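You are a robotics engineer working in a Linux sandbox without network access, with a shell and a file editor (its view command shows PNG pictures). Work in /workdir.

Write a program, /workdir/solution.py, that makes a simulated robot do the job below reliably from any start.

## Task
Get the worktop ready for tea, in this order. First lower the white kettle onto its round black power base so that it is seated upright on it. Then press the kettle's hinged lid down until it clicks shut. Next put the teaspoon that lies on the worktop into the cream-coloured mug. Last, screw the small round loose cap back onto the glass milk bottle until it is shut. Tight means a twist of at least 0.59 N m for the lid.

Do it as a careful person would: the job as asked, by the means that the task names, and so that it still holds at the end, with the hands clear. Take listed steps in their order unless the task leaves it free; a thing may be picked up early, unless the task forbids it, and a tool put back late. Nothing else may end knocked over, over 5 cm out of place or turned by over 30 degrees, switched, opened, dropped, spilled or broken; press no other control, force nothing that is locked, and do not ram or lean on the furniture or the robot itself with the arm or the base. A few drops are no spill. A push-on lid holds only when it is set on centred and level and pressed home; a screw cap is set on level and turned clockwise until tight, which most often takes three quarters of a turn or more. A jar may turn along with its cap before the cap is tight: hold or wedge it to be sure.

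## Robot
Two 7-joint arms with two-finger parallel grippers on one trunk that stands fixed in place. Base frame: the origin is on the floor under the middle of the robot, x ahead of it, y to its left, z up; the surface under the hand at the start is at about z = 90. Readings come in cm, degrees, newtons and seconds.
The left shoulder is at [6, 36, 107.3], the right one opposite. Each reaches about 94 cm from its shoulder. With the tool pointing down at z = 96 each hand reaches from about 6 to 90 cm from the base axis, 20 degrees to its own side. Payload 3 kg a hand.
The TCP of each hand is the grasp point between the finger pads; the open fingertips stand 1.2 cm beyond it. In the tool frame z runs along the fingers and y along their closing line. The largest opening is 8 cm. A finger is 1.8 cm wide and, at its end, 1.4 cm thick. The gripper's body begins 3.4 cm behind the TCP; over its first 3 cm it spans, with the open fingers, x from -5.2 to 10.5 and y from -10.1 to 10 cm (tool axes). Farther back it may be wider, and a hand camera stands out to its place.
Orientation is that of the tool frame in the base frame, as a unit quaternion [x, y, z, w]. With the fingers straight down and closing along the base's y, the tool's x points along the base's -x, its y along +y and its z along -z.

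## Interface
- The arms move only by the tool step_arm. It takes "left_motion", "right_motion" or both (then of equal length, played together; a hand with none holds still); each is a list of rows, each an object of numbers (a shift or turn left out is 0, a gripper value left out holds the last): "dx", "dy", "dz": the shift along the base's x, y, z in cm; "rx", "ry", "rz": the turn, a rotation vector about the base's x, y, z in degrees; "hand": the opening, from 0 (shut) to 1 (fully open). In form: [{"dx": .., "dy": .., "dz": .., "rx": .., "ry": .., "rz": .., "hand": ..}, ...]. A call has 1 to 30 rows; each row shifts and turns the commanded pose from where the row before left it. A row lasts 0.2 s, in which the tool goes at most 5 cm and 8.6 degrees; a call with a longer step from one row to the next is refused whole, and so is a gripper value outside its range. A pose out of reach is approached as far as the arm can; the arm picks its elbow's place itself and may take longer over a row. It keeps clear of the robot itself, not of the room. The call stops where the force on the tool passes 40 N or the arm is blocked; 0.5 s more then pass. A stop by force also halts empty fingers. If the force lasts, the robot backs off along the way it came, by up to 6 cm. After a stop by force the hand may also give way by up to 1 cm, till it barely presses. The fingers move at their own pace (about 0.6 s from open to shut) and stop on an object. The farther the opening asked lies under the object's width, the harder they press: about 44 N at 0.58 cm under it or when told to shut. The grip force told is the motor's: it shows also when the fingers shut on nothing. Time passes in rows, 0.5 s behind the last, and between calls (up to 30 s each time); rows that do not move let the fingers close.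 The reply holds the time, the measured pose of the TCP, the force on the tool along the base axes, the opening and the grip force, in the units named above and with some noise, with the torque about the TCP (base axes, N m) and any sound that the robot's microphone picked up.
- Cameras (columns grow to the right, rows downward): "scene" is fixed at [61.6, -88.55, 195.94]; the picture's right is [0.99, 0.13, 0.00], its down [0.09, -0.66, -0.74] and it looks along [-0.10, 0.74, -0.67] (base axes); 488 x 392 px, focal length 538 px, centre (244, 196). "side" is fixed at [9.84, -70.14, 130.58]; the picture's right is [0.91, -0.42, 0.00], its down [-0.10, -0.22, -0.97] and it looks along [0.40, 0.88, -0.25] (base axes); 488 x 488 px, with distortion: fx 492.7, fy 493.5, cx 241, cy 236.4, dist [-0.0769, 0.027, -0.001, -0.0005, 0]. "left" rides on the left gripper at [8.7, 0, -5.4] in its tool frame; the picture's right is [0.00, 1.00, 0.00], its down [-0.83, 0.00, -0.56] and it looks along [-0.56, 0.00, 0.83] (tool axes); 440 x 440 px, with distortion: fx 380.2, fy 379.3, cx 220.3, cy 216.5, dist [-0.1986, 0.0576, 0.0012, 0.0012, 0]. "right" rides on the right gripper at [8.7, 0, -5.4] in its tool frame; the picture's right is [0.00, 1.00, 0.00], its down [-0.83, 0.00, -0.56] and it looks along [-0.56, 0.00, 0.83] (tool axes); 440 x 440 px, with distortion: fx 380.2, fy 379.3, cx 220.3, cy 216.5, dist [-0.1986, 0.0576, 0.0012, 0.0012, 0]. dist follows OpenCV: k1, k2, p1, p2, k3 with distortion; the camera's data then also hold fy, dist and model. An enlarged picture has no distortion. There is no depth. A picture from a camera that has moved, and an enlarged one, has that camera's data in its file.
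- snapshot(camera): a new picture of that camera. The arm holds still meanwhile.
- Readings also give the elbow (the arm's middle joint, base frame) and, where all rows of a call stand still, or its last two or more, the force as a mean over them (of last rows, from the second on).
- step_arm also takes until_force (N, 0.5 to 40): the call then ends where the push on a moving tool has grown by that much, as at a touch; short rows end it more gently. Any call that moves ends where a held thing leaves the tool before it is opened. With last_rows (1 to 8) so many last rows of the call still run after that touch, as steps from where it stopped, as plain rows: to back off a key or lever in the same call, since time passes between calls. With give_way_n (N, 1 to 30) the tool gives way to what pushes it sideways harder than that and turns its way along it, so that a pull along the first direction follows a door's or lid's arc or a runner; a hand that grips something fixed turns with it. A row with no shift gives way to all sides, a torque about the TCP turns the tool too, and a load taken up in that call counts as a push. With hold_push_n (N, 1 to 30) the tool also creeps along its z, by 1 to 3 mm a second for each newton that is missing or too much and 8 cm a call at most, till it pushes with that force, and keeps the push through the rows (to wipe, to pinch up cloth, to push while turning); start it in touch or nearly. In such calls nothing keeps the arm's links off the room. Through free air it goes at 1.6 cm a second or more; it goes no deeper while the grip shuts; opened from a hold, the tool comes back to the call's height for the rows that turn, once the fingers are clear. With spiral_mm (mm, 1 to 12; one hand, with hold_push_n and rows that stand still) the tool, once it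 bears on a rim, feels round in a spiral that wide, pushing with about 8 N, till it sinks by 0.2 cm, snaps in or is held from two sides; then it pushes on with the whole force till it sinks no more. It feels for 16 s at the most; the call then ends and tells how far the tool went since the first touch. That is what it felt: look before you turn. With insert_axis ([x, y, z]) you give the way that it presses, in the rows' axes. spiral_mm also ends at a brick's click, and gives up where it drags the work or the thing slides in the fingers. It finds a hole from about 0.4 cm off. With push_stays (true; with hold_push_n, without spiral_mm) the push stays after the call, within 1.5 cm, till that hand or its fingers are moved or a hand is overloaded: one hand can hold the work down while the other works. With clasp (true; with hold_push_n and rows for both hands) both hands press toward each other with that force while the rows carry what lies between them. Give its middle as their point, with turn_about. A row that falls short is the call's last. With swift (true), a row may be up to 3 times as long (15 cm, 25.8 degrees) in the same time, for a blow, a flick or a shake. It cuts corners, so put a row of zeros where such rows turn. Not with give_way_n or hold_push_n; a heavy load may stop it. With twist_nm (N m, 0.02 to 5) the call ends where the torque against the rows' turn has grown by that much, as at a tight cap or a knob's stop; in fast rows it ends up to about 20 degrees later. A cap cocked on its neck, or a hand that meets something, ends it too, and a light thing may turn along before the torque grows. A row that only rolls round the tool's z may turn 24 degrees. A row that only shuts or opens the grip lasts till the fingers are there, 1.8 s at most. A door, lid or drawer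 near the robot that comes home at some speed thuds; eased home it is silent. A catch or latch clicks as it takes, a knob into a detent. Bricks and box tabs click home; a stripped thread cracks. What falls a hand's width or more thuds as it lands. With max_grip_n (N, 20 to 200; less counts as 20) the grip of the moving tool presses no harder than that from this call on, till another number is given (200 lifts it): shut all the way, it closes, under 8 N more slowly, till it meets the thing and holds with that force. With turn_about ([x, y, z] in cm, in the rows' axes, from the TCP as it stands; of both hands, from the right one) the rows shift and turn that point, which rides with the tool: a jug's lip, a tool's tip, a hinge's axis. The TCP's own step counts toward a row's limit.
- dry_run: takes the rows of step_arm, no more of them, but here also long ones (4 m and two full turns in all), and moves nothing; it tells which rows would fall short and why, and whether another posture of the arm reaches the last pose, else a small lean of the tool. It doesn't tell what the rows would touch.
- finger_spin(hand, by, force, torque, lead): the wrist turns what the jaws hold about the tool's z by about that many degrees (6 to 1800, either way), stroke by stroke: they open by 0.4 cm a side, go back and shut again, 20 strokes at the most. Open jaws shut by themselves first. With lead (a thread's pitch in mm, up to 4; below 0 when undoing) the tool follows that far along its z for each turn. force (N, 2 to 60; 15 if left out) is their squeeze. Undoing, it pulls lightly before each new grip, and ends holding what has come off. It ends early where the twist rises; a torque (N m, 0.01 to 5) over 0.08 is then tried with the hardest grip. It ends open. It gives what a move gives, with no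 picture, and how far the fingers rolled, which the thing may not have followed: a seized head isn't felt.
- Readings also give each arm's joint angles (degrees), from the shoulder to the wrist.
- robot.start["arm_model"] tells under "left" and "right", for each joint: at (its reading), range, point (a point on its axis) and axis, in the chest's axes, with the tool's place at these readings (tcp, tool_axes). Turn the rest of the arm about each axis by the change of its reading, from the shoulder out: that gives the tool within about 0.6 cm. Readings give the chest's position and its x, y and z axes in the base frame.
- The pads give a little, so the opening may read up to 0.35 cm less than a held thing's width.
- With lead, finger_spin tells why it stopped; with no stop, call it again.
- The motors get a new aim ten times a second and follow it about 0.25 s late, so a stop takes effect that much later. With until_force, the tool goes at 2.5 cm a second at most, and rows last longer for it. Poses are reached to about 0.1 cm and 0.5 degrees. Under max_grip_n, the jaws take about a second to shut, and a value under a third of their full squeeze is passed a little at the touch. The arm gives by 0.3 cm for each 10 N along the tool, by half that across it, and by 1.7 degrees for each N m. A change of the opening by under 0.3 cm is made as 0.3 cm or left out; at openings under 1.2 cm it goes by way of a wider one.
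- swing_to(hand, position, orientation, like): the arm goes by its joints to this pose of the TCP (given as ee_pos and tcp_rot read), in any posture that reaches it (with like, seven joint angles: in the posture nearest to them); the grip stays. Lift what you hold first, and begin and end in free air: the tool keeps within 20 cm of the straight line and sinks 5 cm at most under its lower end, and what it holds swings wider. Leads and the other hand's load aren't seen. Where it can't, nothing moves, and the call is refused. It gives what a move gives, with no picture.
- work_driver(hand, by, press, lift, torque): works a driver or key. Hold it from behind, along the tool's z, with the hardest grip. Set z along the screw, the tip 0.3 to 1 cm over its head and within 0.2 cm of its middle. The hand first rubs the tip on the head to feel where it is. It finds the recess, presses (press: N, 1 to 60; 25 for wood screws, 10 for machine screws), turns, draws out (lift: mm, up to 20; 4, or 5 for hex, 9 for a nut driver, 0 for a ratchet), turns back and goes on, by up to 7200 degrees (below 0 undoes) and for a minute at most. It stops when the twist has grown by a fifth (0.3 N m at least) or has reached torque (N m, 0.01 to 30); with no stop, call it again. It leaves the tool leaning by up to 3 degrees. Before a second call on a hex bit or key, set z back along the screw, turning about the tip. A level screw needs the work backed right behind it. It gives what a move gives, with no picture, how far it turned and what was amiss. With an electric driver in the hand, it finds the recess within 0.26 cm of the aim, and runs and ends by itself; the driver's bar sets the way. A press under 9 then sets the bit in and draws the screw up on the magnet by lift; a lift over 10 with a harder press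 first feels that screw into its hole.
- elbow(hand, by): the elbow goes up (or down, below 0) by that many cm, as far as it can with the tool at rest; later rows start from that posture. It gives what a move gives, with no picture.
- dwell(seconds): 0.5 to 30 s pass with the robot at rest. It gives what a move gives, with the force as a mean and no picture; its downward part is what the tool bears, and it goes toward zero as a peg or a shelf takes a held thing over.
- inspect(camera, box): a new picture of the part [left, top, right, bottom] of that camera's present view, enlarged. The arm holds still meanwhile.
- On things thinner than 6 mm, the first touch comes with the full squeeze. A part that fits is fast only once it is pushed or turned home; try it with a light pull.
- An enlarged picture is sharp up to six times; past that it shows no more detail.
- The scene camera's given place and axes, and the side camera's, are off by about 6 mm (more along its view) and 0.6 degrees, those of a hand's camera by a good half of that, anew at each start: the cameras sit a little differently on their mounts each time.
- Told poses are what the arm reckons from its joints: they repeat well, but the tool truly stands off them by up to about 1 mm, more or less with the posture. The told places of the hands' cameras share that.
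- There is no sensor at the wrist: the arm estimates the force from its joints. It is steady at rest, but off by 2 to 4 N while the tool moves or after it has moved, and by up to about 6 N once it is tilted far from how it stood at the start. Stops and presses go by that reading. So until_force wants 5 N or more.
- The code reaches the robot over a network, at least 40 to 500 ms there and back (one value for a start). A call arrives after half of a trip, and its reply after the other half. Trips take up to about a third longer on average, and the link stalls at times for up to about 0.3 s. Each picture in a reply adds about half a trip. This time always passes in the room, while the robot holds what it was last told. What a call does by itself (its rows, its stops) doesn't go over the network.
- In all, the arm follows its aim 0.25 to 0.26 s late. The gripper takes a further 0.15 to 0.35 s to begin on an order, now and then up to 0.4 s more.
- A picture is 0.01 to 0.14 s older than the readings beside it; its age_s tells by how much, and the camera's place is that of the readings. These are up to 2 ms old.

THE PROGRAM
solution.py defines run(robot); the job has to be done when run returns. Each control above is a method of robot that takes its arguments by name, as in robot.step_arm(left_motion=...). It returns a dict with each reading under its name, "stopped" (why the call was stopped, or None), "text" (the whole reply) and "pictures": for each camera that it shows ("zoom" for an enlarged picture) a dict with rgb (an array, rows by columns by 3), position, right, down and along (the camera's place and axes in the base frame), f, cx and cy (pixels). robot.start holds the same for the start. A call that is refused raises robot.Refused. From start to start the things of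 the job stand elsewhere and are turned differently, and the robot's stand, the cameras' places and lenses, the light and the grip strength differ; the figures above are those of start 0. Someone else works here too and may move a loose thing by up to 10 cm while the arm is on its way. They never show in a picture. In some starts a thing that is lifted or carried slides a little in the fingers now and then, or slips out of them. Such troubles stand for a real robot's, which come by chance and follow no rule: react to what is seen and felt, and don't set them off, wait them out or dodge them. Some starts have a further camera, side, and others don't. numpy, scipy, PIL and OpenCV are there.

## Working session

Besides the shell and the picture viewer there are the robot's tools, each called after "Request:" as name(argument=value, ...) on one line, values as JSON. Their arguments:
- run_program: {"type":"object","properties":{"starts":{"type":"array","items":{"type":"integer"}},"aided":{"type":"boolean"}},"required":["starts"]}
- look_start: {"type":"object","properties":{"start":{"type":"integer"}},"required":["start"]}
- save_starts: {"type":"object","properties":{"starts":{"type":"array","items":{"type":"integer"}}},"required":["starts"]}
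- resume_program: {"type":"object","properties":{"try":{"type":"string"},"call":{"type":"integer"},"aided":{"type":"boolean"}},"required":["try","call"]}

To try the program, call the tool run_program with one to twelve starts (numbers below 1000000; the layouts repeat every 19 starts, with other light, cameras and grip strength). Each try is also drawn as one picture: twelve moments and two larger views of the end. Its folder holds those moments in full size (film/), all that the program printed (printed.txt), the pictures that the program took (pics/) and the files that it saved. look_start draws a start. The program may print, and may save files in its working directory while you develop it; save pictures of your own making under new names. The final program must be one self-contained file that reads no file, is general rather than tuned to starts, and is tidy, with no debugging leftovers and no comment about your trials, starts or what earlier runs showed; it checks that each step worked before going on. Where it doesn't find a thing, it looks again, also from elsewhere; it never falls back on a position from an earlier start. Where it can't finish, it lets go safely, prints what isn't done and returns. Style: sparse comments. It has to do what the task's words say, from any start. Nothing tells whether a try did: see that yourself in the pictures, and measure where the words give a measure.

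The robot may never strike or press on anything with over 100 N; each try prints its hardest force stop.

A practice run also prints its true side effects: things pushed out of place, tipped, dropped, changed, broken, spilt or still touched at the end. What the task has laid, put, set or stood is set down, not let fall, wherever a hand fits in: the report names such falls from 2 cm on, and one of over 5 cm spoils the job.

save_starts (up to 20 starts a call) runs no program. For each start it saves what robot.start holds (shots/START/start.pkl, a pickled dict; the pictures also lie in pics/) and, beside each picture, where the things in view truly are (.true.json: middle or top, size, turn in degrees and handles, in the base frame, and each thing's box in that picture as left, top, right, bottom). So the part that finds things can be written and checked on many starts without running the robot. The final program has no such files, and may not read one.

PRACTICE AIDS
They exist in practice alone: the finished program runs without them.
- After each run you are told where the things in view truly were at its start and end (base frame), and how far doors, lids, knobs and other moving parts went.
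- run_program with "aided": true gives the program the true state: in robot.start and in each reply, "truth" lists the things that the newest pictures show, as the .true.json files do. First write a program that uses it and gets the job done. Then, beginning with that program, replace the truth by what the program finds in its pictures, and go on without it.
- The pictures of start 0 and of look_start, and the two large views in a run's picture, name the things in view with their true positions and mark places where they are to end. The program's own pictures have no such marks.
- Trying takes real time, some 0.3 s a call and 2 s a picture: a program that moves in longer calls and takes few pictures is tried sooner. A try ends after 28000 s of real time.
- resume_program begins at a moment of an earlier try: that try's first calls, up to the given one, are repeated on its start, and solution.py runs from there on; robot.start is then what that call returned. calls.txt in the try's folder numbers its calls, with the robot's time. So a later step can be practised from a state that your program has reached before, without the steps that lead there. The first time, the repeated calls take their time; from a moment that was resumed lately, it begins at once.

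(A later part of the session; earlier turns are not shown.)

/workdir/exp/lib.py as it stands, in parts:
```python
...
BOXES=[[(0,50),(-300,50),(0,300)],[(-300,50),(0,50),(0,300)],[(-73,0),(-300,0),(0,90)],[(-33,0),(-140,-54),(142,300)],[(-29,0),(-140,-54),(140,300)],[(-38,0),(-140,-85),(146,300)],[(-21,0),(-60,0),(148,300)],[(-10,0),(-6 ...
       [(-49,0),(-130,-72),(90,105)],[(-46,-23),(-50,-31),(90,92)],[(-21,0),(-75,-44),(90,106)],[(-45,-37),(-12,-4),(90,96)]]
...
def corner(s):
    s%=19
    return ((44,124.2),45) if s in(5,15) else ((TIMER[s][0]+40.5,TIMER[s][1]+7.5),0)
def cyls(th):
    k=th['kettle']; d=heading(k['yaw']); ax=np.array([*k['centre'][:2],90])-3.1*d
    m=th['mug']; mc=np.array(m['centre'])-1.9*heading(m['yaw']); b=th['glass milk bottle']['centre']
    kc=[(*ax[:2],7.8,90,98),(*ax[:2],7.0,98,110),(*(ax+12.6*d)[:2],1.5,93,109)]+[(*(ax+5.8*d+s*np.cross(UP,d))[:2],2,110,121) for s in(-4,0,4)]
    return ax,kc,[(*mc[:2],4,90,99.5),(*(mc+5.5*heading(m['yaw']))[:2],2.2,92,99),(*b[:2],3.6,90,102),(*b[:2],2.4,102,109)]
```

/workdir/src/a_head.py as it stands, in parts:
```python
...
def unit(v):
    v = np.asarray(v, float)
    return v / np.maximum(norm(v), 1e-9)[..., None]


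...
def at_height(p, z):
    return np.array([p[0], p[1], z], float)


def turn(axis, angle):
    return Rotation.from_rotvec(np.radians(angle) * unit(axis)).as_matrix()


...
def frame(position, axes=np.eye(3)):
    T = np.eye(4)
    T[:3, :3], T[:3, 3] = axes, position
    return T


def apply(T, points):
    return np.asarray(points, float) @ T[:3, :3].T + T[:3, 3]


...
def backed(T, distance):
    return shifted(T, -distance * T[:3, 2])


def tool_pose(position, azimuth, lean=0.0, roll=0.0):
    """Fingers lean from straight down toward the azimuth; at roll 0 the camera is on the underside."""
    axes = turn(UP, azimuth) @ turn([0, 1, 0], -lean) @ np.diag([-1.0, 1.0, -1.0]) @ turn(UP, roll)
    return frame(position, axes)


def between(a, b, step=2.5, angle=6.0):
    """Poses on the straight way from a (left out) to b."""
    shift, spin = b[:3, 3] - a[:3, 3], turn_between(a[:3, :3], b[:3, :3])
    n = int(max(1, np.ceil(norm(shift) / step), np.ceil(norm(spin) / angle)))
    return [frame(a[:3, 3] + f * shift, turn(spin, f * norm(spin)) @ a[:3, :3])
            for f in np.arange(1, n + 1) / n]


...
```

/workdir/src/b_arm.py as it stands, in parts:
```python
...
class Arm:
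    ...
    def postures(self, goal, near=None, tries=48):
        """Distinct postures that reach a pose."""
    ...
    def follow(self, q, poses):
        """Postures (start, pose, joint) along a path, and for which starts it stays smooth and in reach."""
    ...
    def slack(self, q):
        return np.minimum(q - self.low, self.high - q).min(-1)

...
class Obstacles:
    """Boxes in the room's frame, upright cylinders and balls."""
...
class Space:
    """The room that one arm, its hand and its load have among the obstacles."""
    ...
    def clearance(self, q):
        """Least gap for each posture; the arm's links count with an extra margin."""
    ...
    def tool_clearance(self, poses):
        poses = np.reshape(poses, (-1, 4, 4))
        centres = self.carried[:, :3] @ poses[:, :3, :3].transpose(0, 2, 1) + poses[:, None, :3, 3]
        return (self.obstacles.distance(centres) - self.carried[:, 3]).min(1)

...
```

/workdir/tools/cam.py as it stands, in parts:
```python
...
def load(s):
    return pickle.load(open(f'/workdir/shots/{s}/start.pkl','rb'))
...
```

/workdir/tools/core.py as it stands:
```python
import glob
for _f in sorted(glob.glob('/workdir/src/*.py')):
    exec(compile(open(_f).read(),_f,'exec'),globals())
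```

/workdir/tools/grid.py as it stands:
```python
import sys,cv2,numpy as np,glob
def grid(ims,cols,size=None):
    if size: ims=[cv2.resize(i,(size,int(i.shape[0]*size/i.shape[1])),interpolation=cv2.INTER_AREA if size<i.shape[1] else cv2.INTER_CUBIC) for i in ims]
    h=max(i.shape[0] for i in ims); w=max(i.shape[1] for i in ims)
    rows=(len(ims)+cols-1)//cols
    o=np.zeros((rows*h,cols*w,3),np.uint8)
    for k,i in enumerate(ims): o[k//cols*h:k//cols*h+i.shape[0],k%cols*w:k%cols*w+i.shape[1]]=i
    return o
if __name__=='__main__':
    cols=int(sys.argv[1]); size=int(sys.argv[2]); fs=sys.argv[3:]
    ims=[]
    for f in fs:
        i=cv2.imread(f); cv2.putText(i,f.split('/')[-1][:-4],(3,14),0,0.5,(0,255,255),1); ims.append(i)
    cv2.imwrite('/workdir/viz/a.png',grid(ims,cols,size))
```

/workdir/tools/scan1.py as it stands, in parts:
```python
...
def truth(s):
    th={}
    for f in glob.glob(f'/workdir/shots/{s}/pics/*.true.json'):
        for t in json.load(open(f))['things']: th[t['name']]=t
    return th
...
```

```bash
cd /workdir; python3 tools/grid.py 2 600 start0/pics/000_scene.png start0/pics/000_side.png start0/pics/000_left.png start0/pics/000_right.png; python3 tools/summ.py; cat tools/summ.py
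```

```text
== 0 ['scene', 'right', 'left', 'side'] [48.41, 39.71, 137.89] [40.85, -3.91, 136.56] [0.01, -0.01, 107.31] [ 62. -89. 196.]
    kettle {'centre': [48.3, 34.6, 99.8], 'size': [21.9, 15.6, 19.6], 'yaw': 114.0, 'foot_top_z': [90.0, 109.6], 'handles': [[44.6, 43.1, 101.3]]}
    kettle base {'top': [85.2, 36.8, 91.7], 'size': [2.0, 2.0], 'yaw': 149.0}
    kettle lid {'centre': [47.4, 36.5, 115.6], 'handles': [[46.6, 38.5, 117.6]], 'axis': [-0.92, -0.4, 0.0], 'pivot': [47.1, 37.3, 109.9], 'now': 81.8}
    teaspoon {'centre': [44.7, -17.2, 90.7], 'size': [14.0, 2.9, 1.4], 'yaw': -94.0, 'foot_top_z': [90.0, 91.4], 'handles': [[44.8, -15.3, 90.7]]}
    mug {'centre': [41.9, 8.4, 94.7], 'size': [11.6, 7.8, 9.5], 'yaw': -83.0, 'foot_top_z': [90.0, 99.5], 'handles': [[42.6, 3.1, 95.5]]}
    glass milk bottle {'centre': [71.6, 1.5, 99.4], 'size': [7.2, 7.2, 18.8], 'yaw': 88.0, 'foot_top_z': [90.0, 108.8]}
    crockery cupboard light button {'centre': [83.4, -3.0, 140.6], 'handles': [[83.4, -3.0, 140.4]], 'axis': [0.0, 0.0, 1.0], 'now': -0.0}
== 1 ['scene', 'right', 'left', 'side'] [42.27, 33.13, 139.17] [48.23, -5.15, 134.12] [0.0, 0.0, 107.3] [ 28. -98. 192.]
    kettle {'centre': [52.7, 31.8, 99.8], 'size': [21.9, 15.6, 19.6], 'yaw': 100.0, 'foot_top_z': [90.0, 109.6], 'handles': [[51.0, 41.0, 101.3]]}
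    kettle base {'top': [97.9, 49.1, 91.7], 'size': [2.0, 2.0], 'yaw': -25.0}
    kettle lid {'centre': [52.3, 33.9, 115.6], 'handles': [[52.0, 36.0, 117.6]], 'axis': [-0.98, -0.18, 0.0], 'pivot': [52.2, 34.7, 109.9], 'now': 81.8}
    teaspoon {'centre': [47.6, -24.5, 90.7], 'size': [14.0, 2.9, 1.4], 'yaw': 154.0, 'foot_top_z': [90.0, 91.4], 'handles': [[49.3, -25.4, 90.7]]}
    mug {'centre': [62.2, 1.0, 94.7], 'size': [11.6, 7.8, 9.5], 'yaw': -101.0, 'foot_top_z': [90.0, 99.5], 'handles': [[61.2, -4.2, 95.5]]}
    glass milk bottle {'centre': [75.0, -2.8, 99.4], 'size': [7.2, 7.2, 18.8], 'yaw': -171.0, 'foot_top_z': [90.0, 108.8]}
    lid {'centre': [55.0, -12.0, 90.6], 'size': [4.4, 4.4, 1.2], 'yaw': -90.0, 'foot_top_z': [90.0, 91.2]}
== 2 ['scene', 'right', 'left', 'side'] [48.27, 47.84, 139.87] [41.01, 1.33, 134.36] [-0.01, 0.01, 107.3] [ 23.  22. 214.]
    kettle {'centre': [42.5, 33.0, 99.8], 'size': [21.9, 15.6, 19.6], 'yaw': 3.0, 'foot_top_z': [90.0, 109.6], 'handles': [[51.9, 33.4, 101.3]]}
    kettle base {'top': [92.0, 57.0, 91.7], 'size': [2.0, 2.0], 'yaw': -136.0}
    kettle lid {'centre': [44.7, 33.1, 115.6], 'handles': [[46.8, 33.2, 117.6]], 'axis': [-0.05, 1.0, 0.0], 'pivot': [45.5, 33.1, 109.9], 'now': 81.8}
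    teaspoon {'centre': [42.9, 2.0, 90.7], 'size': [14.0, 2.9, 1.4], 'yaw': -35.0, 'foot_top_z': [90.0, 91.4], 'handles': [[41.3, 3.1, 90.7]]}
    mug {'centre': [37.7, 16.4, 94.7], 'size': [11.6, 7.8, 9.5], 'yaw': -118.0, 'foot_top_z': [90.0, 99.5], 'handles': [[35.2, 11.7, 95.5]]}
    glass milk bottle {'centre': [65.6, 6.2, 99.4], 'size': [7.2, 7.2, 18.8], 'yaw': 92.0, 'foot_top_z': [90.0, 108.8]}
== 3 ['scene', 'right', 'left', 'side'] [44.53, 32.71, 138.68] [48.38, -3.83, 132.62] [0.0, 0.01, 107.3] [   2. -112.  215.]
    kettle {'centre': [51.8, 33.4, 99.8], 'size': [21.9, 15.6, 19.6], 'yaw': 82.0, 'foot_top_z': [90.0, 109.6], 'handles': [[53.0, 42.7, 101.3]]}
    kettle base {'top': [90.4, 42.6, 91.7], 'size': [2.0, 2.0], 'yaw': 175.0}
    kettle lid {'centre': [52.0, 35.6, 115.6], 'handles': [[52.4, 37.6, 117.6]], 'axis': [-0.99, 0.13, 0.0], 'pivot': [52.2, 36.4, 109.9], 'now': 81.8}
    teaspoon {'centre': [42.0, 3.8, 90.7], 'size': [14.0, 2.9, 1.4], 'yaw': -53.0, 'foot_top_z': [90.0, 91.4], 'handles': [[40.8, 5.3, 90.7]]}
    mug {'centre': [56.0, 10.2, 94.7], 'size': [11.6, 7.8, 9.5], 'yaw': -90.0, 'foot_top_z': [90.0, 99.5], 'handles': [[56.0, 4.8, 95.5]]}
    glass milk bottle {'centre': [73.2, -1.2, 99.4], 'size': [7.2, 7.2, 18.8], 'yaw': -54.0, 'foot_top_z': [90.0, 108.8]}
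    lid {'centre': [55.0, -12.0, 90.6], 'size': [4.4, 4.4, 1.2], 'yaw': -90.0, 'foot_top_z': [90.0, 91.2]}
== 4 ['scene', 'right', 'left', 'side'] [52.21, 37.08, 131.03] [47.55, -9.67, 135.86] [0.0, -0.0, 107.29] [ 38. -70. 165.]
    kettle {'centre': [43.1, 32.4, 99.8], 'size': [21.9, 15.6, 19.6], 'yaw': 38.0, 'foot_top_z': [90.0, 109.6], 'handles': [[50.4, 38.2, 101.3]]}
    kettle base {'top': [89.4, 36.2, 91.7], 'size': [2.0, 2.0], 'yaw': -23.0}
    kettle lid {'centre': [44.7, 33.8, 115.6], 'handles': [[46.4, 35.1, 117.6]], 'axis': [-0.62, 0.78, 0.0], 'pivot': [45.4, 34.3, 109.9], 'now': 81.8}
    teaspoon {'centre': [39.8, -8.1, 90.7], 'size': [14.0, 2.9, 1.4], 'yaw': -150.0, 'foot_top_z': [90.0, 91.4], 'handles': [[41.5, -7.1, 90.7]]}
    mug {'centre': [48.3, 7.7, 94.7], 'size': [11.6, 7.8, 9.5], 'yaw': 50.0, 'foot_top_z': [90.0, 99.5], 'handles': [[51.7, 11.8, 95.5]]}
    glass milk bottle {'centre': [61.2, -4.5, 99.4], 'size': [7.2, 7.2, 18.8], 'yaw': -58.0, 'foot_top_z': [90.0, 108.8]}
    dial {'centre': [64.0, 48.0, 94.8], 'axis': [0.0, 0.0, -1.0], 'pivot': [64.0, 48.0, 93.9], 'now': 0.0}
    kettle switch {'centre': [50.9, 26.4, 92.2], 'handles': [[51.4, 26.2, 92.6]], 'axis': [0.37, 0.93, 0.0], 'pivot': [47.3, 27.8, 92.2], 'now': 0.0}
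    kitchen timer {'centre': [64.0, 48.0, 91.7], 'size': [6.2, 6.2, 3.4], 'yaw': -75.0, 'foot_top_z': [90.0, 93.4]}
== 5 ['scene', 'right', 'left', 'side'] [6.64, 66.81, 131.58] [33.05, 5.95, 132.67] [-0.01, 0.0, 107.3] [ 62.  -4. 191.]
    kettle {'centre': [13.4, 77.2, 99.8], 'size': [21.9, 15.6, 19.6], 'yaw': 130.0, 'foot_top_z': [90.0, 109.6], 'handles': [[7.4, 84.4, 101.3]]}
    kettle base {'top': [57.0, 98.2, 91.7], 'size': [2.0, 2.0], 'yaw': 28.0}
    kettle lid {'centre': [11.9, 78.9, 115.6], 'handles': [[10.6, 80.5, 117.6]], 'axis': [-0.77, -0.64, 0.0], 'pivot': [11.4, 79.5, 109.9], 'now': 81.8}
    teaspoon {'centre': [56.7, 21.1, 90.7], 'size': [14.0, 2.9, 1.4], 'yaw': 107.0, 'foot_top_z': [90.0, 91.4], 'handles': [[57.3, 19.2, 90.7]]}
    mug {'centre': [41.2, 43.1, 94.7], 'size': [11.6, 7.8, 9.5], 'yaw': 157.0, 'foot_top_z': [90.0, 99.5], 'handles': [[36.3, 45.3, 95.5]]}
    glass milk bottle {'centre': [60.6, 58.9, 99.4], 'size': [7.2, 7.2, 18.8], 'yaw': 63.0, 'foot_top_z': [90.0, 108.8]}
== 6 ['scene', 'right', 'left', 'side'] [39.72, 36.64, 141.46] [40.93, -2.87, 133.75] [-0.01, 0.0, 107.31] [ 47. -49. 191.]
    kettle {'centre': [48.7, 37.0, 99.8], 'size': [21.9, 15.6, 19.6], 'yaw': -27.0, 'foot_top_z': [90.0, 109.6], 'handles': [[57.0, 32.8, 101.3]]}
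    kettle base {'top': [94.9, 40.0, 91.7], 'size': [2.0, 2.0], 'yaw': -73.0}
    kettle lid {'centre': [50.7, 36.1, 115.6], 'handles': [[52.5, 35.1, 117.6]], 'axis': [0.46, 0.89, 0.0], 'pivot': [51.4, 35.7, 109.9], 'now': 81.8}
    teaspoon {'centre': [43.7, -10.0, 90.7], 'size': [14.0, 2.9, 1.4], 'yaw': -157.0, 'foot_top_z': [90.0, 91.4], 'handles': [[45.5, -9.2, 90.7]]}
    mug {'centre': [55.7, 9.0, 94.7], 'size': [11.6, 7.8, 9.5], 'yaw': -5.0, 'foot_top_z': [90.0, 99.5], 'handles': [[61.0, 8.6, 95.5]]}
    glass milk bottle {'centre': [68.3, -1.9, 99.4], 'size': [7.2, 7.2, 18.8], 'yaw': -151.0, 'foot_top_z': [90.0, 108.8]}
== 7 ['scene', 'right', 'left', 'side'] [43.74, 20.97, 136.76] [54.24, -19.14, 133.3] [0.01, 0.02, 107.29] [  -1. -125.  213.]
    kettle {'centre': [50.7, 22.4, 99.8], 'size': [21.9, 15.6, 19.6], 'yaw': -176.0, 'foot_top_z': [90.0, 109.6], 'handles': [[41.3, 21.7, 101.3]]}
    kettle base {'top': [98.9, 45.3, 91.7], 'size': [2.0, 2.0], 'yaw': -55.0}
    kettle lid {'centre': [48.5, 22.1, 115.6], 'handles': [[46.4, 22.0, 117.6]], 'axis': [0.07, -1.0, 0.0], 'pivot': [47.7, 22.1, 109.9], 'now': 81.8}
    teaspoon {'centre': [61.8, -24.2, 90.7], 'size': [14.0, 2.9, 1.4], 'yaw': -166.0, 'foot_top_z': [90.0, 91.4], 'handles': [[63.7, -23.7, 90.7]]}
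    mug {'centre': [49.9, -2.9, 94.7], 'size': [11.6, 7.8, 9.5], 'yaw': -38.0, 'foot_top_z': [90.0, 99.5], 'handles': [[54.2, -6.2, 95.5]]}
    glass milk bottle {'centre': [74.6, -8.1, 99.4], 'size': [7.2, 7.2, 18.8], 'yaw': 72.0, 'foot_top_z': [90.0, 108.8]}
    lid {'centre': [60.0, -17.0, 90.6], 'size': [4.4, 4.4, 1.2], 'yaw': -90.0, 'foot_top_z': [90.0, 91.2]}
== 8 ['scene', 'right', 'left', 'side'] [46.07, 34.54, 132.47] [40.42, -7.17, 137.39] [0.01, 0.0, 107.31] [ 56. -59. 188.]
    kettle {'centre': [46.3, 38.0, 99.8], 'size': [21.9, 15.6, 19.6], 'yaw': 117.0, 'foot_top_z': [90.0, 109.6], 'handles': [[42.1, 46.4, 101.3]]}
    kettle base {'top': [96.7, 46.1, 92.0], 'size': [2.0, 2.0], 'yaw': -110.0}
    kettle lid {'centre': [45.3, 39.9, 115.6], 'handles': [[44.4, 41.8, 117.6]], 'axis': [-0.89, -0.45, 0.0], 'pivot': [45.0, 40.7, 109.9], 'now': 81.8}
    teaspoon {'centre': [49.3, -23.0, 90.7], 'size': [14.0, 2.9, 1.4], 'yaw': -1.0, 'foot_top_z': [90.0, 91.4], 'handles': [[47.4, -23.0, 90.7]]}
    mug {'centre': [42.9, 8.8, 94.7], 'size': [11.6, 7.8, 9.5], 'yaw': 23.0, 'foot_top_z': [90.0, 99.5], 'handles': [[47.9, 10.9, 95.5]]}
    glass milk bottle {'centre': [72.5, -3.9, 99.4], 'size': [7.2, 7.2, 18.8], 'yaw': -94.0, 'foot_top_z': [90.0, 108.8]}
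    kettle switch {'centre': [53.9, 44.5, 92.2], 'handles': [[54.1, 44.9, 92.6]], 'axis': [-0.83, 0.55, 0.0], 'pivot': [51.7, 41.2, 92.2], 'now': 0.0}
    crockery cupboard light button {'centre': [83.4, 2.0, 140.6], 'handles': [[83.4, 2.0, 140.4]], 'axis': [0.0, 0.0, 1.0], 'now': -0.0}
== 9 ['scene', 'right', 'left', 'side'] [42.79, 48.89, 131.02] [33.58, -0.21, 140.02] [0.02, -0.01, 107.3] [ -8.   4. 153.]
    kettle {'centre': [45.2, 48.2, 99.8], 'size': [21.9, 15.6, 19.6], 'yaw': -91.0, 'foot_top_z': [90.0, 109.6], 'handles': [[45.0, 38.9, 101.3]]}
    kettle base {'top': [98.3, 44.5, 91.7], 'size': [2.0, 2.0], 'yaw': -139.0}
    kettle lid {'centre': [45.2, 46.1, 115.6], 'handles': [[45.1, 44.0, 117.6]], 'axis': [1.0, -0.02, 0.0], 'pivot': [45.2, 45.2, 109.9], 'now': 81.8}
    teaspoon {'centre': [43.4, 5.7, 90.7], 'size': [14.0, 2.9, 1.4], 'yaw': -69.0, 'foot_top_z': [90.0, 91.4], 'handles': [[42.7, 7.5, 90.7]]}
    mug {'centre': [55.8, 10.2, 94.7], 'size': [11.6, 7.8, 9.5], 'yaw': 50.0, 'foot_top_z': [90.0, 99.5], 'handles': [[59.2, 14.3, 95.5]]}
    glass milk bottle {'centre': [67.4, -1.3, 99.4], 'size': [7.2, 7.2, 18.8], 'yaw': -1.0, 'foot_top_z': [90.0, 108.8]}
    kettle switch {'centre': [35.5, 46.1, 92.2], 'handles': [[35.1, 45.8, 92.6]], 'axis': [0.48, -0.88, 0.0], 'pivot': [39.0, 47.9, 92.2], 'now': 0.0}
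    dial {'centre': [69.0, 53.0, 94.8], 'axis': [0.0, 0.0, -1.0], 'pivot': [69.0, 53.0, 93.9], 'now': 0.0}
== 10 ['scene', 'right', 'left', 'side'] [41.95, 29.75, 133.73] [48.06, -6.67, 132.9] [0.01, -0.01, 107.31] [ 52.  24. 210.]
    kettle {'centre': [48.3, 42.0, 99.8], 'size': [21.9, 15.6, 19.6], 'yaw': -165.0, 'foot_top_z': [90.0, 109.6], 'handles': [[39.2, 39.5, 101.3]]}
    kettle base {'top': [98.4, 29.0, 92.1], 'size': [2.0, 2.0], 'yaw': -109.0}
    kettle lid {'centre': [46.2, 41.3, 115.6], 'handles': [[44.1, 40.8, 117.6]], 'axis': [0.26, -0.96, 0.0], 'pivot': [45.4, 41.2, 109.9], 'now': 81.8}
    teaspoon {'centre': [41.2, -16.8, 90.7], 'size': [14.0, 2.9, 1.4], 'yaw': 80.0, 'foot_top_z': [90.0, 91.4], 'handles': [[40.9, -18.7, 90.7]]}
    mug {'centre': [54.9, 6.9, 94.7], 'size': [11.6, 7.8, 9.5], 'yaw': -16.0, 'foot_top_z': [90.0, 99.5], 'handles': [[60.1, 5.4, 95.5]]}
    glass milk bottle {'centre': [53.4, -7.8, 99.4], 'size': [7.2, 7.2, 18.8], 'yaw': -179.0, 'foot_top_z': [90.0, 108.8]}
    lid {'centre': [55.0, -17.0, 90.6], 'size': [4.4, 4.4, 1.2], 'yaw': -90.0, 'foot_top_z': [90.0, 91.2]}
== 11 ['scene', 'right', 'left', 'side'] [48.14, 32.41, 134.19] [46.91, -12.4, 138.45] [0.03, 0.0, 107.3] [ -8.   2. 152.]
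    kettle {'centre': [52.1, 36.8, 99.8], 'size': [21.9, 15.6, 19.6], 'yaw': 112.0, 'foot_top_z': [90.0, 109.6], 'handles': [[48.6, 45.5, 101.3]]}
    kettle base {'top': [98.2, 47.1, 91.7], 'size': [2.0, 2.0], 'yaw': -145.0}
    kettle lid {'centre': [51.2, 38.8, 115.6], 'handles': [[50.5, 40.8, 117.6]], 'axis': [-0.93, -0.38, 0.0], 'pivot': [51.0, 39.6, 109.9], 'now': 81.8}
    teaspoon {'centre': [50.1, -10.4, 90.7], 'size': [14.0, 2.9, 1.4], 'yaw': -97.0, 'foot_top_z': [90.0, 91.4], 'handles': [[50.3, -8.5, 90.7]]}
    mug {'centre': [62.1, 10.0, 94.7], 'size': [11.6, 7.8, 9.5], 'yaw': -74.0, 'foot_top_z': [90.0, 99.5], 'handles': [[63.6, 4.8, 95.5]]}
    glass milk bottle {'centre': [82.2, -8.8, 99.4], 'size': [7.2, 7.2, 18.8], 'yaw': -117.0, 'foot_top_z': [90.0, 108.8]}
    kettle switch {'centre': [60.1, 42.7, 92.2], 'handles': [[60.4, 43.1, 92.6]], 'axis': [-0.79, 0.61, 0.0], 'pivot': [57.7, 39.6, 92.2], 'now': 0.0}
== 12 ['scene', 'right', 'left', 'side'] [40.69, 26.39, 141.01] [48.26, -4.46, 132.07] [-0.0, 0.01, 107.3] [ 69. -60. 174.]
    kettle {'centre': [56.4, 31.7, 99.8], 'size': [21.9, 15.6, 19.6], 'yaw': 76.0, 'foot_top_z': [90.0, 109.6], 'handles': [[58.6, 40.8, 101.3]]}
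    kettle base {'top': [95.8, 41.3, 91.7], 'size': [2.0, 2.0], 'yaw': -33.0}
    kettle lid {'centre': [56.9, 33.9, 115.6], 'handles': [[57.5, 35.9, 117.6]], 'axis': [-0.97, 0.24, 0.0], 'pivot': [57.2, 34.7, 109.9], 'now': 81.8}
    teaspoon {'centre': [55.2, -5.8, 90.7], 'size': [14.0, 2.9, 1.4], 'yaw': -173.0, 'foot_top_z': [90.0, 91.4], 'handles': [[57.1, -5.6, 90.7]]}
    mug {'centre': [70.1, 5.6, 94.7], 'size': [11.6, 7.8, 9.5], 'yaw': 175.0, 'foot_top_z': [90.0, 99.5], 'handles': [[64.8, 6.1, 95.5]]}
    glass milk bottle {'centre': [78.9, -4.8, 99.4], 'size': [7.2, 7.2, 18.8], 'yaw': 162.0, 'foot_top_z': [90.0, 108.8]}
    lid {'centre': [60.0, -12.0, 90.6], 'size': [4.4, 4.4, 1.2], 'yaw': -90.0, 'foot_top_z': [90.0, 91.2]}
== 13 ['scene', 'right', 'left', 'side'] [42.21, 34.99, 133.4] [40.13, -8.57, 139.77] [-0.02, 0.02, 107.31] [ 44. -44. 194.]
    kettle {'centre': [52.4, 41.2, 99.8], 'size': [21.9, 15.6, 19.6], 'yaw': -62.0, 'foot_top_z': [90.0, 109.6], 'handles': [[56.7, 32.9, 101.3]]}
    kettle base {'top': [92.6, 44.6, 91.7], 'size': [2.0, 2.0], 'yaw': 120.0}
    kettle lid {'centre': [53.4, 39.3, 115.6], 'handles': [[54.3, 37.4, 117.6]], 'axis': [0.89, 0.46, 0.0], 'pivot': [53.7, 38.5, 109.9], 'now': 81.8}
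    teaspoon {'centre': [48.8, -25.5, 90.7], 'size': [14.0, 2.9, 1.4], 'yaw': 142.0, 'foot_top_z': [90.0, 91.4], 'handles': [[50.3, -26.7, 90.7]]}
    mug {'centre': [59.3, 8.7, 94.7], 'size': [11.6, 7.8, 9.5], 'yaw': -114.0, 'foot_top_z': [90.0, 99.5], 'handles': [[57.1, 3.7, 95.5]]}
    glass milk bottle {'centre': [82.8, 0.5, 99.4], 'size': [7.2, 7.2, 18.8], 'yaw': -81.0, 'foot_top_z': [90.0, 108.8]}
    kettle switch {'centre': [44.9, 34.6, 92.2], 'handles': [[44.6, 34.2, 92.6]], 'axis': [0.84, -0.54, 0.0], 'pivot': [47.0, 37.9, 92.2], 'now': 0.0}
== 14 ['scene', 'right', 'left', 'side'] [50.11, 41.22, 139.37] [40.86, -3.44, 138.61] [0.01, -0.0, 107.31] [ 71.   9. 210.]
    kettle {'centre': [46.7, 49.4, 99.8], 'size': [21.9, 15.6, 19.6], 'yaw': 70.0, 'foot_top_z': [90.0, 109.6], 'handles': [[50.0, 58.2, 101.3]]}
    kettle base {'top': [93.8, 44.9, 91.7], 'size': [2.0, 2.0], 'yaw': -11.0}
    kettle lid {'centre': [47.4, 51.5, 115.6], 'handles': [[48.2, 53.4, 117.6]], 'axis': [-0.94, 0.35, 0.0], 'pivot': [47.8, 52.3, 109.9], 'now': 81.8}
    teaspoon {'centre': [57.6, -2.3, 90.7], 'size': [14.0, 2.9, 1.4], 'yaw': -152.0, 'foot_top_z': [90.0, 91.4], 'handles': [[59.3, -1.4, 90.7]]}
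    mug {'centre': [54.2, 8.1, 94.7], 'size': [11.6, 7.8, 9.5], 'yaw': -178.0, 'foot_top_z': [90.0, 99.5], 'handles': [[48.9, 8.0, 95.5]]}
    glass milk bottle {'centre': [74.1, 0.6, 99.4], 'size': [7.2, 7.2, 18.8], 'yaw': 130.0, 'foot_top_z': [90.0, 108.8]}
    crockery cupboard light button {'centre': [83.4, 2.0, 140.6], 'handles': [[83.4, 2.0, 140.4]], 'axis': [0.0, 0.0, 1.0], 'now': -0.0}
== 15 ['scene', 'right', 'left', 'side'] [6.6, 66.82, 141.4] [33.23, 4.93, 140.61] [-0.0, 0.01, 107.31] [ 79. -22. 165.]
    kettle {'centre': [13.9, 70.7, 99.8], 'size': [21.9, 15.6, 19.6], 'yaw': 20.0, 'foot_top_z': [90.0, 109.6], 'handles': [[22.7, 74.0, 101.3]]}
    kettle base {'top': [47.0, 103.3, 91.7], 'size': [2.0, 2.0], 'yaw': -161.0}
    kettle lid {'centre': [15.9, 71.6, 115.6], 'handles': [[17.9, 72.2, 117.6]], 'axis': [-0.35, 0.94, 0.0], 'pivot': [16.7, 71.8, 109.9], 'now': 81.8}
    teaspoon {'centre': [45.0, 33.6, 90.7], 'size': [14.0, 2.9, 1.4], 'yaw': -143.0, 'foot_top_z': [90.0, 91.4], 'handles': [[46.6, 34.8, 90.7]]}
    mug {'centre': [38.4, 48.0, 94.7], 'size': [11.6, 7.8, 9.5], 'yaw': -147.0, 'foot_top_z': [90.0, 99.5], 'handles': [[33.9, 45.1, 95.5]]}
    glass milk bottle {'centre': [63.1, 50.4, 99.4], 'size': [7.2, 7.2, 18.8], 'yaw': -143.0, 'foot_top_z': [90.0, 108.8]}
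== 16 ['scene', 'right', 'left', 'side'] [43.26, 31.86, 133.98] [40.91, -3.53, 136.8] [-0.04, 0.01, 107.29] [ 58. -11. 205.]
    kettle {'centre': [44.4, 37.1, 99.8], 'size': [21.9, 15.6, 19.6], 'yaw': 43.0, 'foot_top_z': [90.0, 109.6], 'handles': [[51.2, 43.5, 101.3]]}
    kettle base {'top': [83.7, 36.5, 91.7], 'size': [2.0, 2.0], 'yaw': 176.0}
    kettle lid {'centre': [45.9, 38.7, 115.6], 'handles': [[47.5, 40.1, 117.6]], 'axis': [-0.68, 0.73, 0.0], 'pivot': [46.6, 39.2, 109.9], 'now': 81.8}
    teaspoon {'centre': [42.4, -10.1, 90.7], 'size': [14.0, 2.9, 1.4], 'yaw': 4.0, 'foot_top_z': [90.0, 91.4], 'handles': [[40.5, -10.3, 90.7]]}
    mug {'centre': [39.8, 4.0, 94.7], 'size': [11.6, 7.8, 9.5], 'yaw': -152.0, 'foot_top_z': [90.0, 99.5], 'handles': [[35.1, 1.5, 95.5]]}
    glass milk bottle {'centre': [65.9, -9.5, 99.4], 'size': [7.2, 7.2, 18.8], 'yaw': -168.0, 'foot_top_z': [90.0, 108.8]}
    crockery cupboard light button {'centre': [78.4, -3.0, 140.6], 'handles': [[78.4, -3.0, 140.4]], 'axis': [0.0, 0.0, 1.0], 'now': -0.0}
    kettle switch {'centre': [52.8, 31.7, 92.2], 'handles': [[53.2, 31.6, 92.6]], 'axis': [0.29, 0.96, 0.0], 'pivot': [49.0, 32.9, 92.2], 'now': 0.0}
== 17 ['scene', 'right', 'left', 'side'] [45.15, 32.13, 132.81] [40.62, -6.02, 135.61] [-0.01, -0.01, 107.3] [ -8.   3. 151.]
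    kettle {'centre': [43.4, 36.3, 99.8], 'size': [21.9, 15.6, 19.6], 'yaw': -4.0, 'foot_top_z': [90.0, 109.6], 'handles': [[52.8, 35.6, 101.3]]}
    kettle base {'top': [94.5, 41.4, 91.7], 'size': [2.0, 2.0], 'yaw': 133.0}
    kettle lid {'centre': [45.6, 36.2, 115.6], 'handles': [[47.7, 36.0, 117.6]], 'axis': [0.07, 1.0, 0.0], 'pivot': [46.4, 36.1, 109.9], 'now': 81.8}
    teaspoon {'centre': [44.8, -7.4, 90.7], 'size': [14.0, 2.9, 1.4], 'yaw': 48.0, 'foot_top_z': [90.0, 91.4], 'handles': [[43.5, -8.8, 90.7]]}
    mug {'centre': [46.3, 6.6, 94.7], 'size': [11.6, 7.8, 9.5], 'yaw': 77.0, 'foot_top_z': [90.0, 99.5], 'handles': [[47.5, 11.9, 95.5]]}
    glass milk bottle {'centre': [69.9, -4.6, 99.4], 'size': [7.2, 7.2, 18.8], 'yaw': -118.0, 'foot_top_z': [90.0, 108.8]}
    kettle switch {'centre': [45.2, 26.5, 92.2], 'handles': [[45.4, 26.0, 92.6]], 'axis': [0.9, 0.44, 0.0], 'pivot': [43.5, 30.0, 92.2], 'now': 0.0}
== 18 ['scene', 'right', 'left', 'side'] [45.91, 37.97, 134.04] [48.34, -4.08, 131.37] [-0.0, 0.02, 107.3] [-17.  48. 221.]
    kettle {'centre': [49.7, 35.3, 99.8], 'size': [21.9, 15.6, 19.6], 'yaw': -90.0, 'foot_top_z': [90.0, 109.6], 'handles': [[49.7, 26.0, 101.3]]}
    kettle base {'top': [95.4, 52.1, 91.7], 'size': [2.0, 2.0], 'yaw': 37.0}
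    kettle lid {'centre': [49.8, 33.2, 115.6], 'handles': [[49.7, 31.1, 117.6]], 'axis': [1.0, 0.0, 0.0], 'pivot': [49.7, 32.3, 109.9], 'now': 81.8}
    teaspoon {'centre': [72.3, 2.1, 90.7], 'size': [14.0, 2.9, 1.4], 'yaw': 45.0, 'foot_top_z': [90.0, 91.4], 'handles': [[70.9, 0.7, 90.7]]}
    mug {'centre': [64.9, 36.1, 94.7], 'size': [11.6, 7.8, 9.5], 'yaw': 97.0, 'foot_top_z': [90.0, 99.5], 'handles': [[64.3, 41.4, 95.5]]}
    glass milk bottle {'centre': [45.1, 8.0, 99.4], 'size': [7.2, 7.2, 18.8], 'yaw': 86.0, 'foot_top_z': [90.0, 108.8]}
    lid {'centre': [55.0, -12.0, 90.6], 'size': [4.4, 4.4, 1.2], 'yaw': -90.0, 'foot_top_z': [90.0, 91.2]}
    kettle switch {'centre': [40.1, 32.9, 92.2], 'handles': [[39.6, 32.7, 92.6]], 'axis': [0.5, -0.87, 0.0], 'pivot': [43.4, 34.9, 92.2], 'now': 0.0}
== 19 ['scene', 'right', 'left', 'side'] [55.27, 42.01, 131.86] [47.7, -8.89, 131.79] [0.01, 0.02, 107.3] [  29. -127.  208.]
    kettle {'centre': [48.3, 34.6, 99.8], 'size': [21.9, 15.6, 19.6], 'yaw': 114.0, 'foot_top_z': [90.0, 109.6], 'handles': [[44.6, 43.2, 101.3]]}
    kettle base {'top': [85.2, 36.8, 91.7], 'size': [2.0, 2.0], 'yaw': 149.0}
    kettle lid {'centre': [47.4, 36.5, 115.6], 'handles': [[46.6, 38.5, 117.6]], 'axis': [-0.92, -0.4, 0.0], 'pivot': [47.1, 37.3, 109.9], 'now': 81.8}
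    teaspoon {'centre': [44.7, -17.2, 90.7], 'size': [14.0, 2.9, 1.4], 'yaw': -94.0, 'foot_top_z': [90.0, 91.4], 'handles': [[44.8, -15.3, 90.7]]}
    mug {'centre': [41.9, 8.4, 94.7], 'size': [11.6, 7.8, 9.5], 'yaw': -83.0, 'foot_top_z': [90.0, 99.5], 'handles': [[42.6, 3.1, 95.5]]}
    glass milk bottle {'centre': [71.6, 1.5, 99.4], 'size': [7.2, 7.2, 18.8], 'yaw': 88.0, 'foot_top_z': [90.0, 108.8]}
    kettle switch {'centre': [56.2, 40.6, 92.2], 'handles': [[56.5, 41.1, 92.6]], 'axis': [-0.8, 0.6, 0.0], 'pivot': [53.9, 37.5, 92.2], 'now': 0.0}
    dial {'centre': [69.0, 48.0, 94.8], 'axis': [0.0, 0.0, -1.0], 'pivot': [69.0, 48.0, 93.9], 'now': 0.0}
    lid {'centre': [55.0, -17.0, 90.6], 'size': [4.4, 4.4, 1.2], 'yaw': -90.0, 'foot_top_z': [90.0, 91.2]}
    kitchen timer {'centre': [69.0, 48.0, 91.7], 'size': [6.2, 6.2, 3.4], 'yaw': -75.0, 'foot_top_z': [90.0, 93.4]}
import json,pickle,glob,numpy as np
for s in range(20):
    d=pickle.load(open(f'shots/{s}/start.pkl','rb'))
    th={}
    for f in glob.glob(f'shots/{s}/pics/*.true.json'):
        for t in json.load(open(f))['things']: th[t['name']]=t
    print('==',s,list(d['pictures']),d['left_ee_pos'],d['right_ee_pos'],d['chest position'],np.round(d['pictures']['scene']['position']))
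    for n,t in th.items():
        print('   ',n,{k:v for k,v in t.items() if k not in('name','box','moves','shut_open','tilt')})
```

View /workdir/viz/a.png

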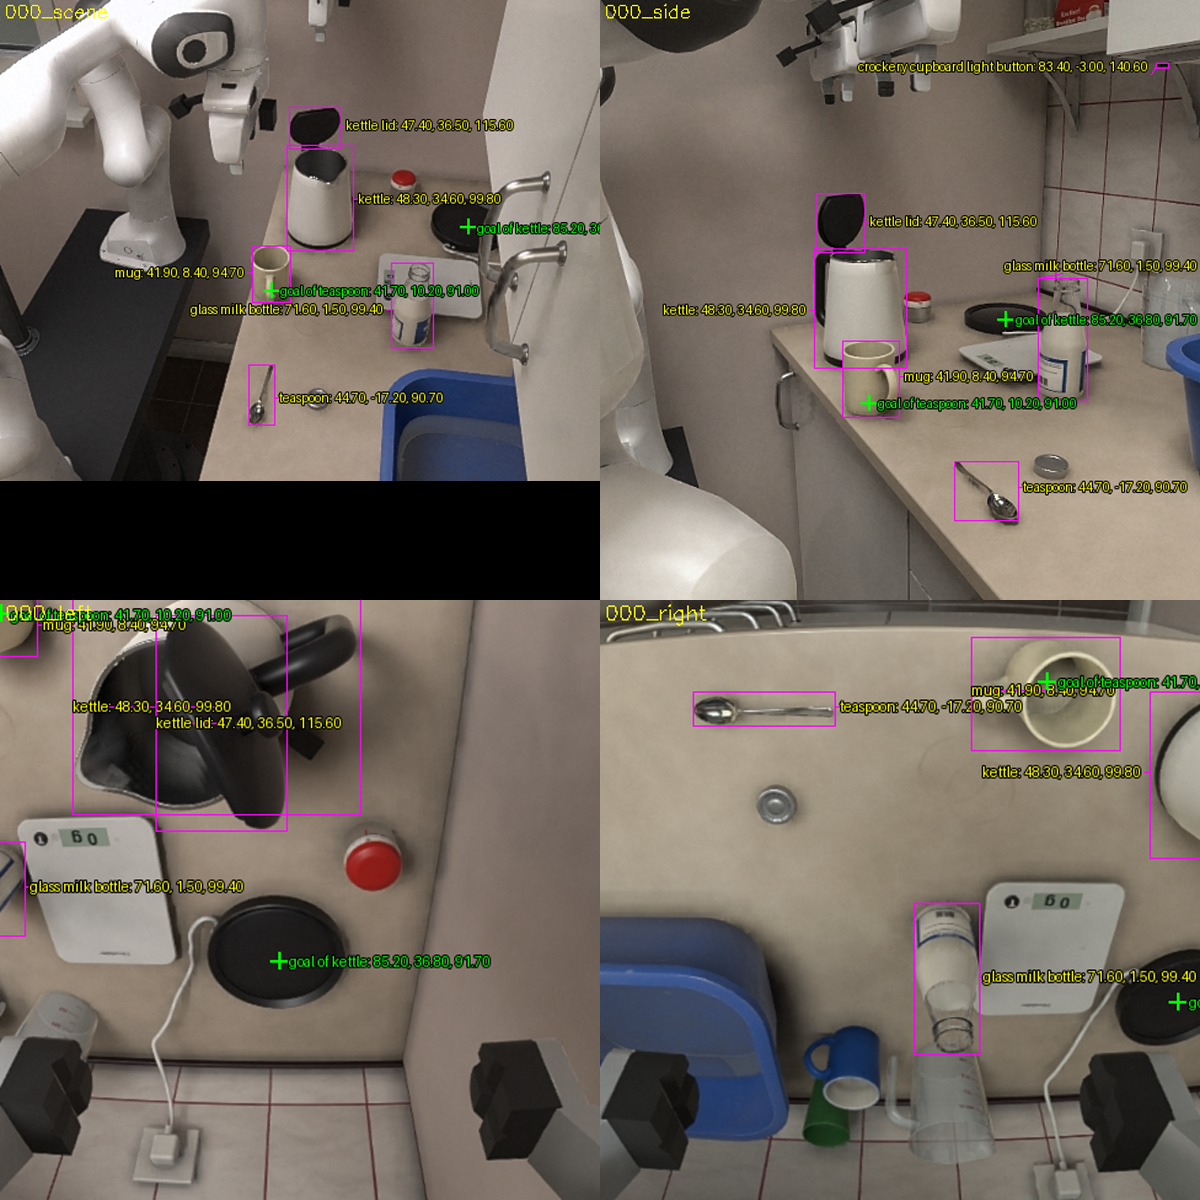

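```bash
cd /workdir; cat > tools/scan2.py <<'EOF'
import sys; sys.path.insert(0,'/workdir/exp'); sys.path.insert(0,'/workdir/tools')
from lib import *
from cam import load
from scan1 import truth
for s in (map(int,sys.argv[1:]) if len(sys.argv)>1 else range(19)):
    d=load(s); th=truth(s); arms={h:Arm(d['arm_model'][h],np.array(d['chest position']),h=='left') for h in HANDS}
    c,ang=corner(s); room=frame([*c,0],turn(UP,ang)); ax,kc,oc=cyls(th); base=np.array(th['kettle base']['top'])
    b=np.array(th['glass milk bottle']['centre']); capp=apply(room,[-54.5,-72.5,91.4])
    kc=[(*base[:2],9,90,114),(*(base-12*unit(base-arms['left'].shoulder))[:2],3,90,112)]
    mug=oc[:2]+[(*oc[0][:2],5,99,105)]
    pole=[(-13,0,7,0,165)]
    print('==',s,'bottle',b[:2],'room',apply(np.linalg.inv(room),b)[:2])
    for h in HANDS:
        A=arms[h]; out=[]
        sp=Space(A,Obstacles(room,BOXES,kc+mug+pole+[(*b[:2],13,113,135)]),8,fingers=False)
        for z,lean,roll in((97,90,180),(97,80,180),(98,72,180),(101.5,80,0),(101.5,70,0),(100,65,0)):
            good=[]
            for az in np.arange(-120,181,20):
                G=tool_pose(at_height(b,z),az,lean,roll)
                if sp.tool_clearance([G,backed(G,4),backed(G,7)]).min()<0.3: continue
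                q=A.postures(G,tries=24)
                if not len(q): continue
                tr,ok=A.follow(q,between(G,backed(G,7),4)); cl=np.minimum(sp.clearance(q),sp.clearance(tr).min(1)); ok&=(cl>0.3)&(A.slack(tr).min(1)>3)&(A.slack(q)>3)
                if ok.any(): good.append(int(az))
            if good: out.append((z,lean,roll,good))
        sp=Space(A,Obstacles(room,BOXES,kc+mug+pole),5,fingers=False)
        def reach(p):
            q=np.vstack([A.postures(tool_pose(p,az),tries=20) for az in(0,120,240)])
            return round(float(sp.clearance(q).max()),1) if len(q) else None
        print('  ',h,'top',reach(at_height(b,113)),'cap',reach(capp),'hold',out,flush=True)
EOF
time python3 tools/scan2.py
```

```text
== 0 bottle [71.6  1.5] room [-37.9 -54. ]
   left top 0.5 cap -0.3 hold [(97, 80, 180, [-40]), (101.5, 70, 0, [0, 40]), (100, 65, 0, [0, 20, 40])]
   right top 0.5 cap -0.3 hold [(97, 90, 180, [20]), (101.5, 70, 0, [0])]
== 1 bottle [75.  -2.8] room [-34.5 -63.3]
   left top None cap -0.3 hold []
   right top None cap -0.3 hold []
== 2 bottle [65.6  6.2] room [-38.9 -59.3]
   left top 1.3 cap -0.3 hold [(97, 80, 180, [-100]), (98, 72, 180, [-100]), (101.5, 70, 0, [-120, -100]), (100, 65, 0, [-100, -60])]
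   right top 1.3 cap -0.3 hold [(98, 72, 180, [0]), (101.5, 70, 0, [0]), (100, 65, 0, [0])]
== 3 bottle [73.2 -1.2] room [-36.3 -61.7]
   left top None cap -0.3 hold [(101.5, 80, 0, [-100]), (101.5, 70, 0, [-100]), (100, 65, 0, [-100])]
   right top -0.5 cap -0.3 hold []
== 4 bottle [61.2 -4.5] room [-43.3 -60. ]
   left top 5.2 cap -0.3 hold [(101.5, 80, 0, [-120])]
   right top 5.2 cap -0.3 hold []
== 5 bottle [60.6 58.9] room [-34.44 -57.91]
   left top -1.5 cap -0.3 hold [(97, 80, 180, [0])]
   right top None cap None hold []
== 6 bottle [68.3 -1.9] room [-41.2 -57.4]
   left top 3.3 cap -0.3 hold [(97, 90, 180, [20]), (97, 80, 180, [-120])]
   right top 3.3 cap -0.3 hold []
== 7 bottle [74.6 -8.1] room [-39.9 -63.6]
   left top None cap -0.3 hold [(97, 80, 180, [-100, -60]), (98, 72, 180, [-80]), (101.5, 80, 0, [-100, -80]), (100, 65, 0, [-80, -40])]
   right top 2.1 cap -0.3 hold []
== 8 bottle [72.5 -3.9] room [-37.  -64.4]
   left top None cap -0.3 hold [(97, 80, 180, [-100]), (101.5, 80, 0, [-100, -80, -60]), (101.5, 70, 0, [-100, -60, -40]), (100, 65, 0, [-80])]
   right top -0.1 cap -0.3 hold []
== 9 bottle [67.4 -1.3] room [-42.1 -61.8]
   left top 4.1 cap -0.3 hold [(101.5, 80, 0, [-120])]
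   right top 4.1 cap -0.3 hold []
== 10 bottle [53.4 -7.8] room [-56.1 -63.3]
   left top 11.3 cap -0.3 hold [(97, 90, 180, [0, 20, 40, 60]), (97, 80, 180, [0, 20, 40, 60]), (98, 72, 180, [0, 20, 40]), (101.5, 80, 0, [60])]
   right top 11.9 cap -0.3 hold [(97, 90, 180, [0, 20, 60]), (97, 80, 180, [0]), (98, 72, 180, [0]), (101.5, 70, 0, [20, 40])]
== 11 bottle [82.2 -8.8] room [-32.3 -64.3]
   left top None cap -0.3 hold []
   right top None cap -0.3 hold []
== 12 bottle [78.9 -4.8] room [-35.6 -65.3]
   left top None cap -0.3 hold []
   right top None cap -0.3 hold []
== 13 bottle [82.8  0.5] room [-31.7 -55. ]
   left top None cap -0.3 hold [(97, 80, 180, [-80])]
   right top None cap -0.3 hold [(100, 65, 0, [0])]
== 14 bottle [74.1  0.6] room [-35.4 -59.9]
   left top None cap -0.3 hold [(97, 80, 180, [-100]), (101.5, 70, 0, [-100])]
   right top None cap -0.3 hold []
== 15 bottle [63.1 50.4] room [-38.68 -65.69]
   left top 1.1 cap -0.3 hold [(101.5, 80, 0, [-60]), (101.5, 70, 0, [-60])]
   right top None cap None hold []
== 16 bottle [65.9 -9.5] room [-38.6 -65. ]
   left top 1.1 cap -0.3 hold [(97, 80, 180, [-100, -60]), (101.5, 80, 0, [-80]), (101.5, 70, 0, [-60])]
   right top 1.1 cap -0.3 hold []
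== 17 bottle [69.9 -4.6] room [-34.6 -60.1]
   left top -1.4 cap -0.3 hold [(97, 80, 180, [-60])]
   right top -1.4 cap -0.3 hold []
== 18 bottle [45.1  8. ] room [-64.4 -52.5]
   left top 12.9 cap -0.3 hold [(97, 90, 180, [-100, -80, -60, 0, 20, 40, 60, 80, 100]), (97, 80, 180, [-20, 0, 20, 40, 60, 80, 100]), (98, 72, 180, [100]), (101.5, 80, 0, [100]), (101.5, 70, 0, [100]), (100, 65, 0, [100])]
   right top 13.5 cap -0.3 hold [(97, 90, 180, [-60, -40, -20, 0, 20, 60, 80, 100]), (97, 80, 180, [-40, -20, 0, 20, 60]), (98, 72, 180, [-60, 0, 20]), (101.5, 80, 0, [80, 100]), (101.5, 70, 0, [80, 100]), (100, 65, 0, [80, 100, 120])]
real	0m11.221s
user	0m11.283s
sys	0m0.072s
```

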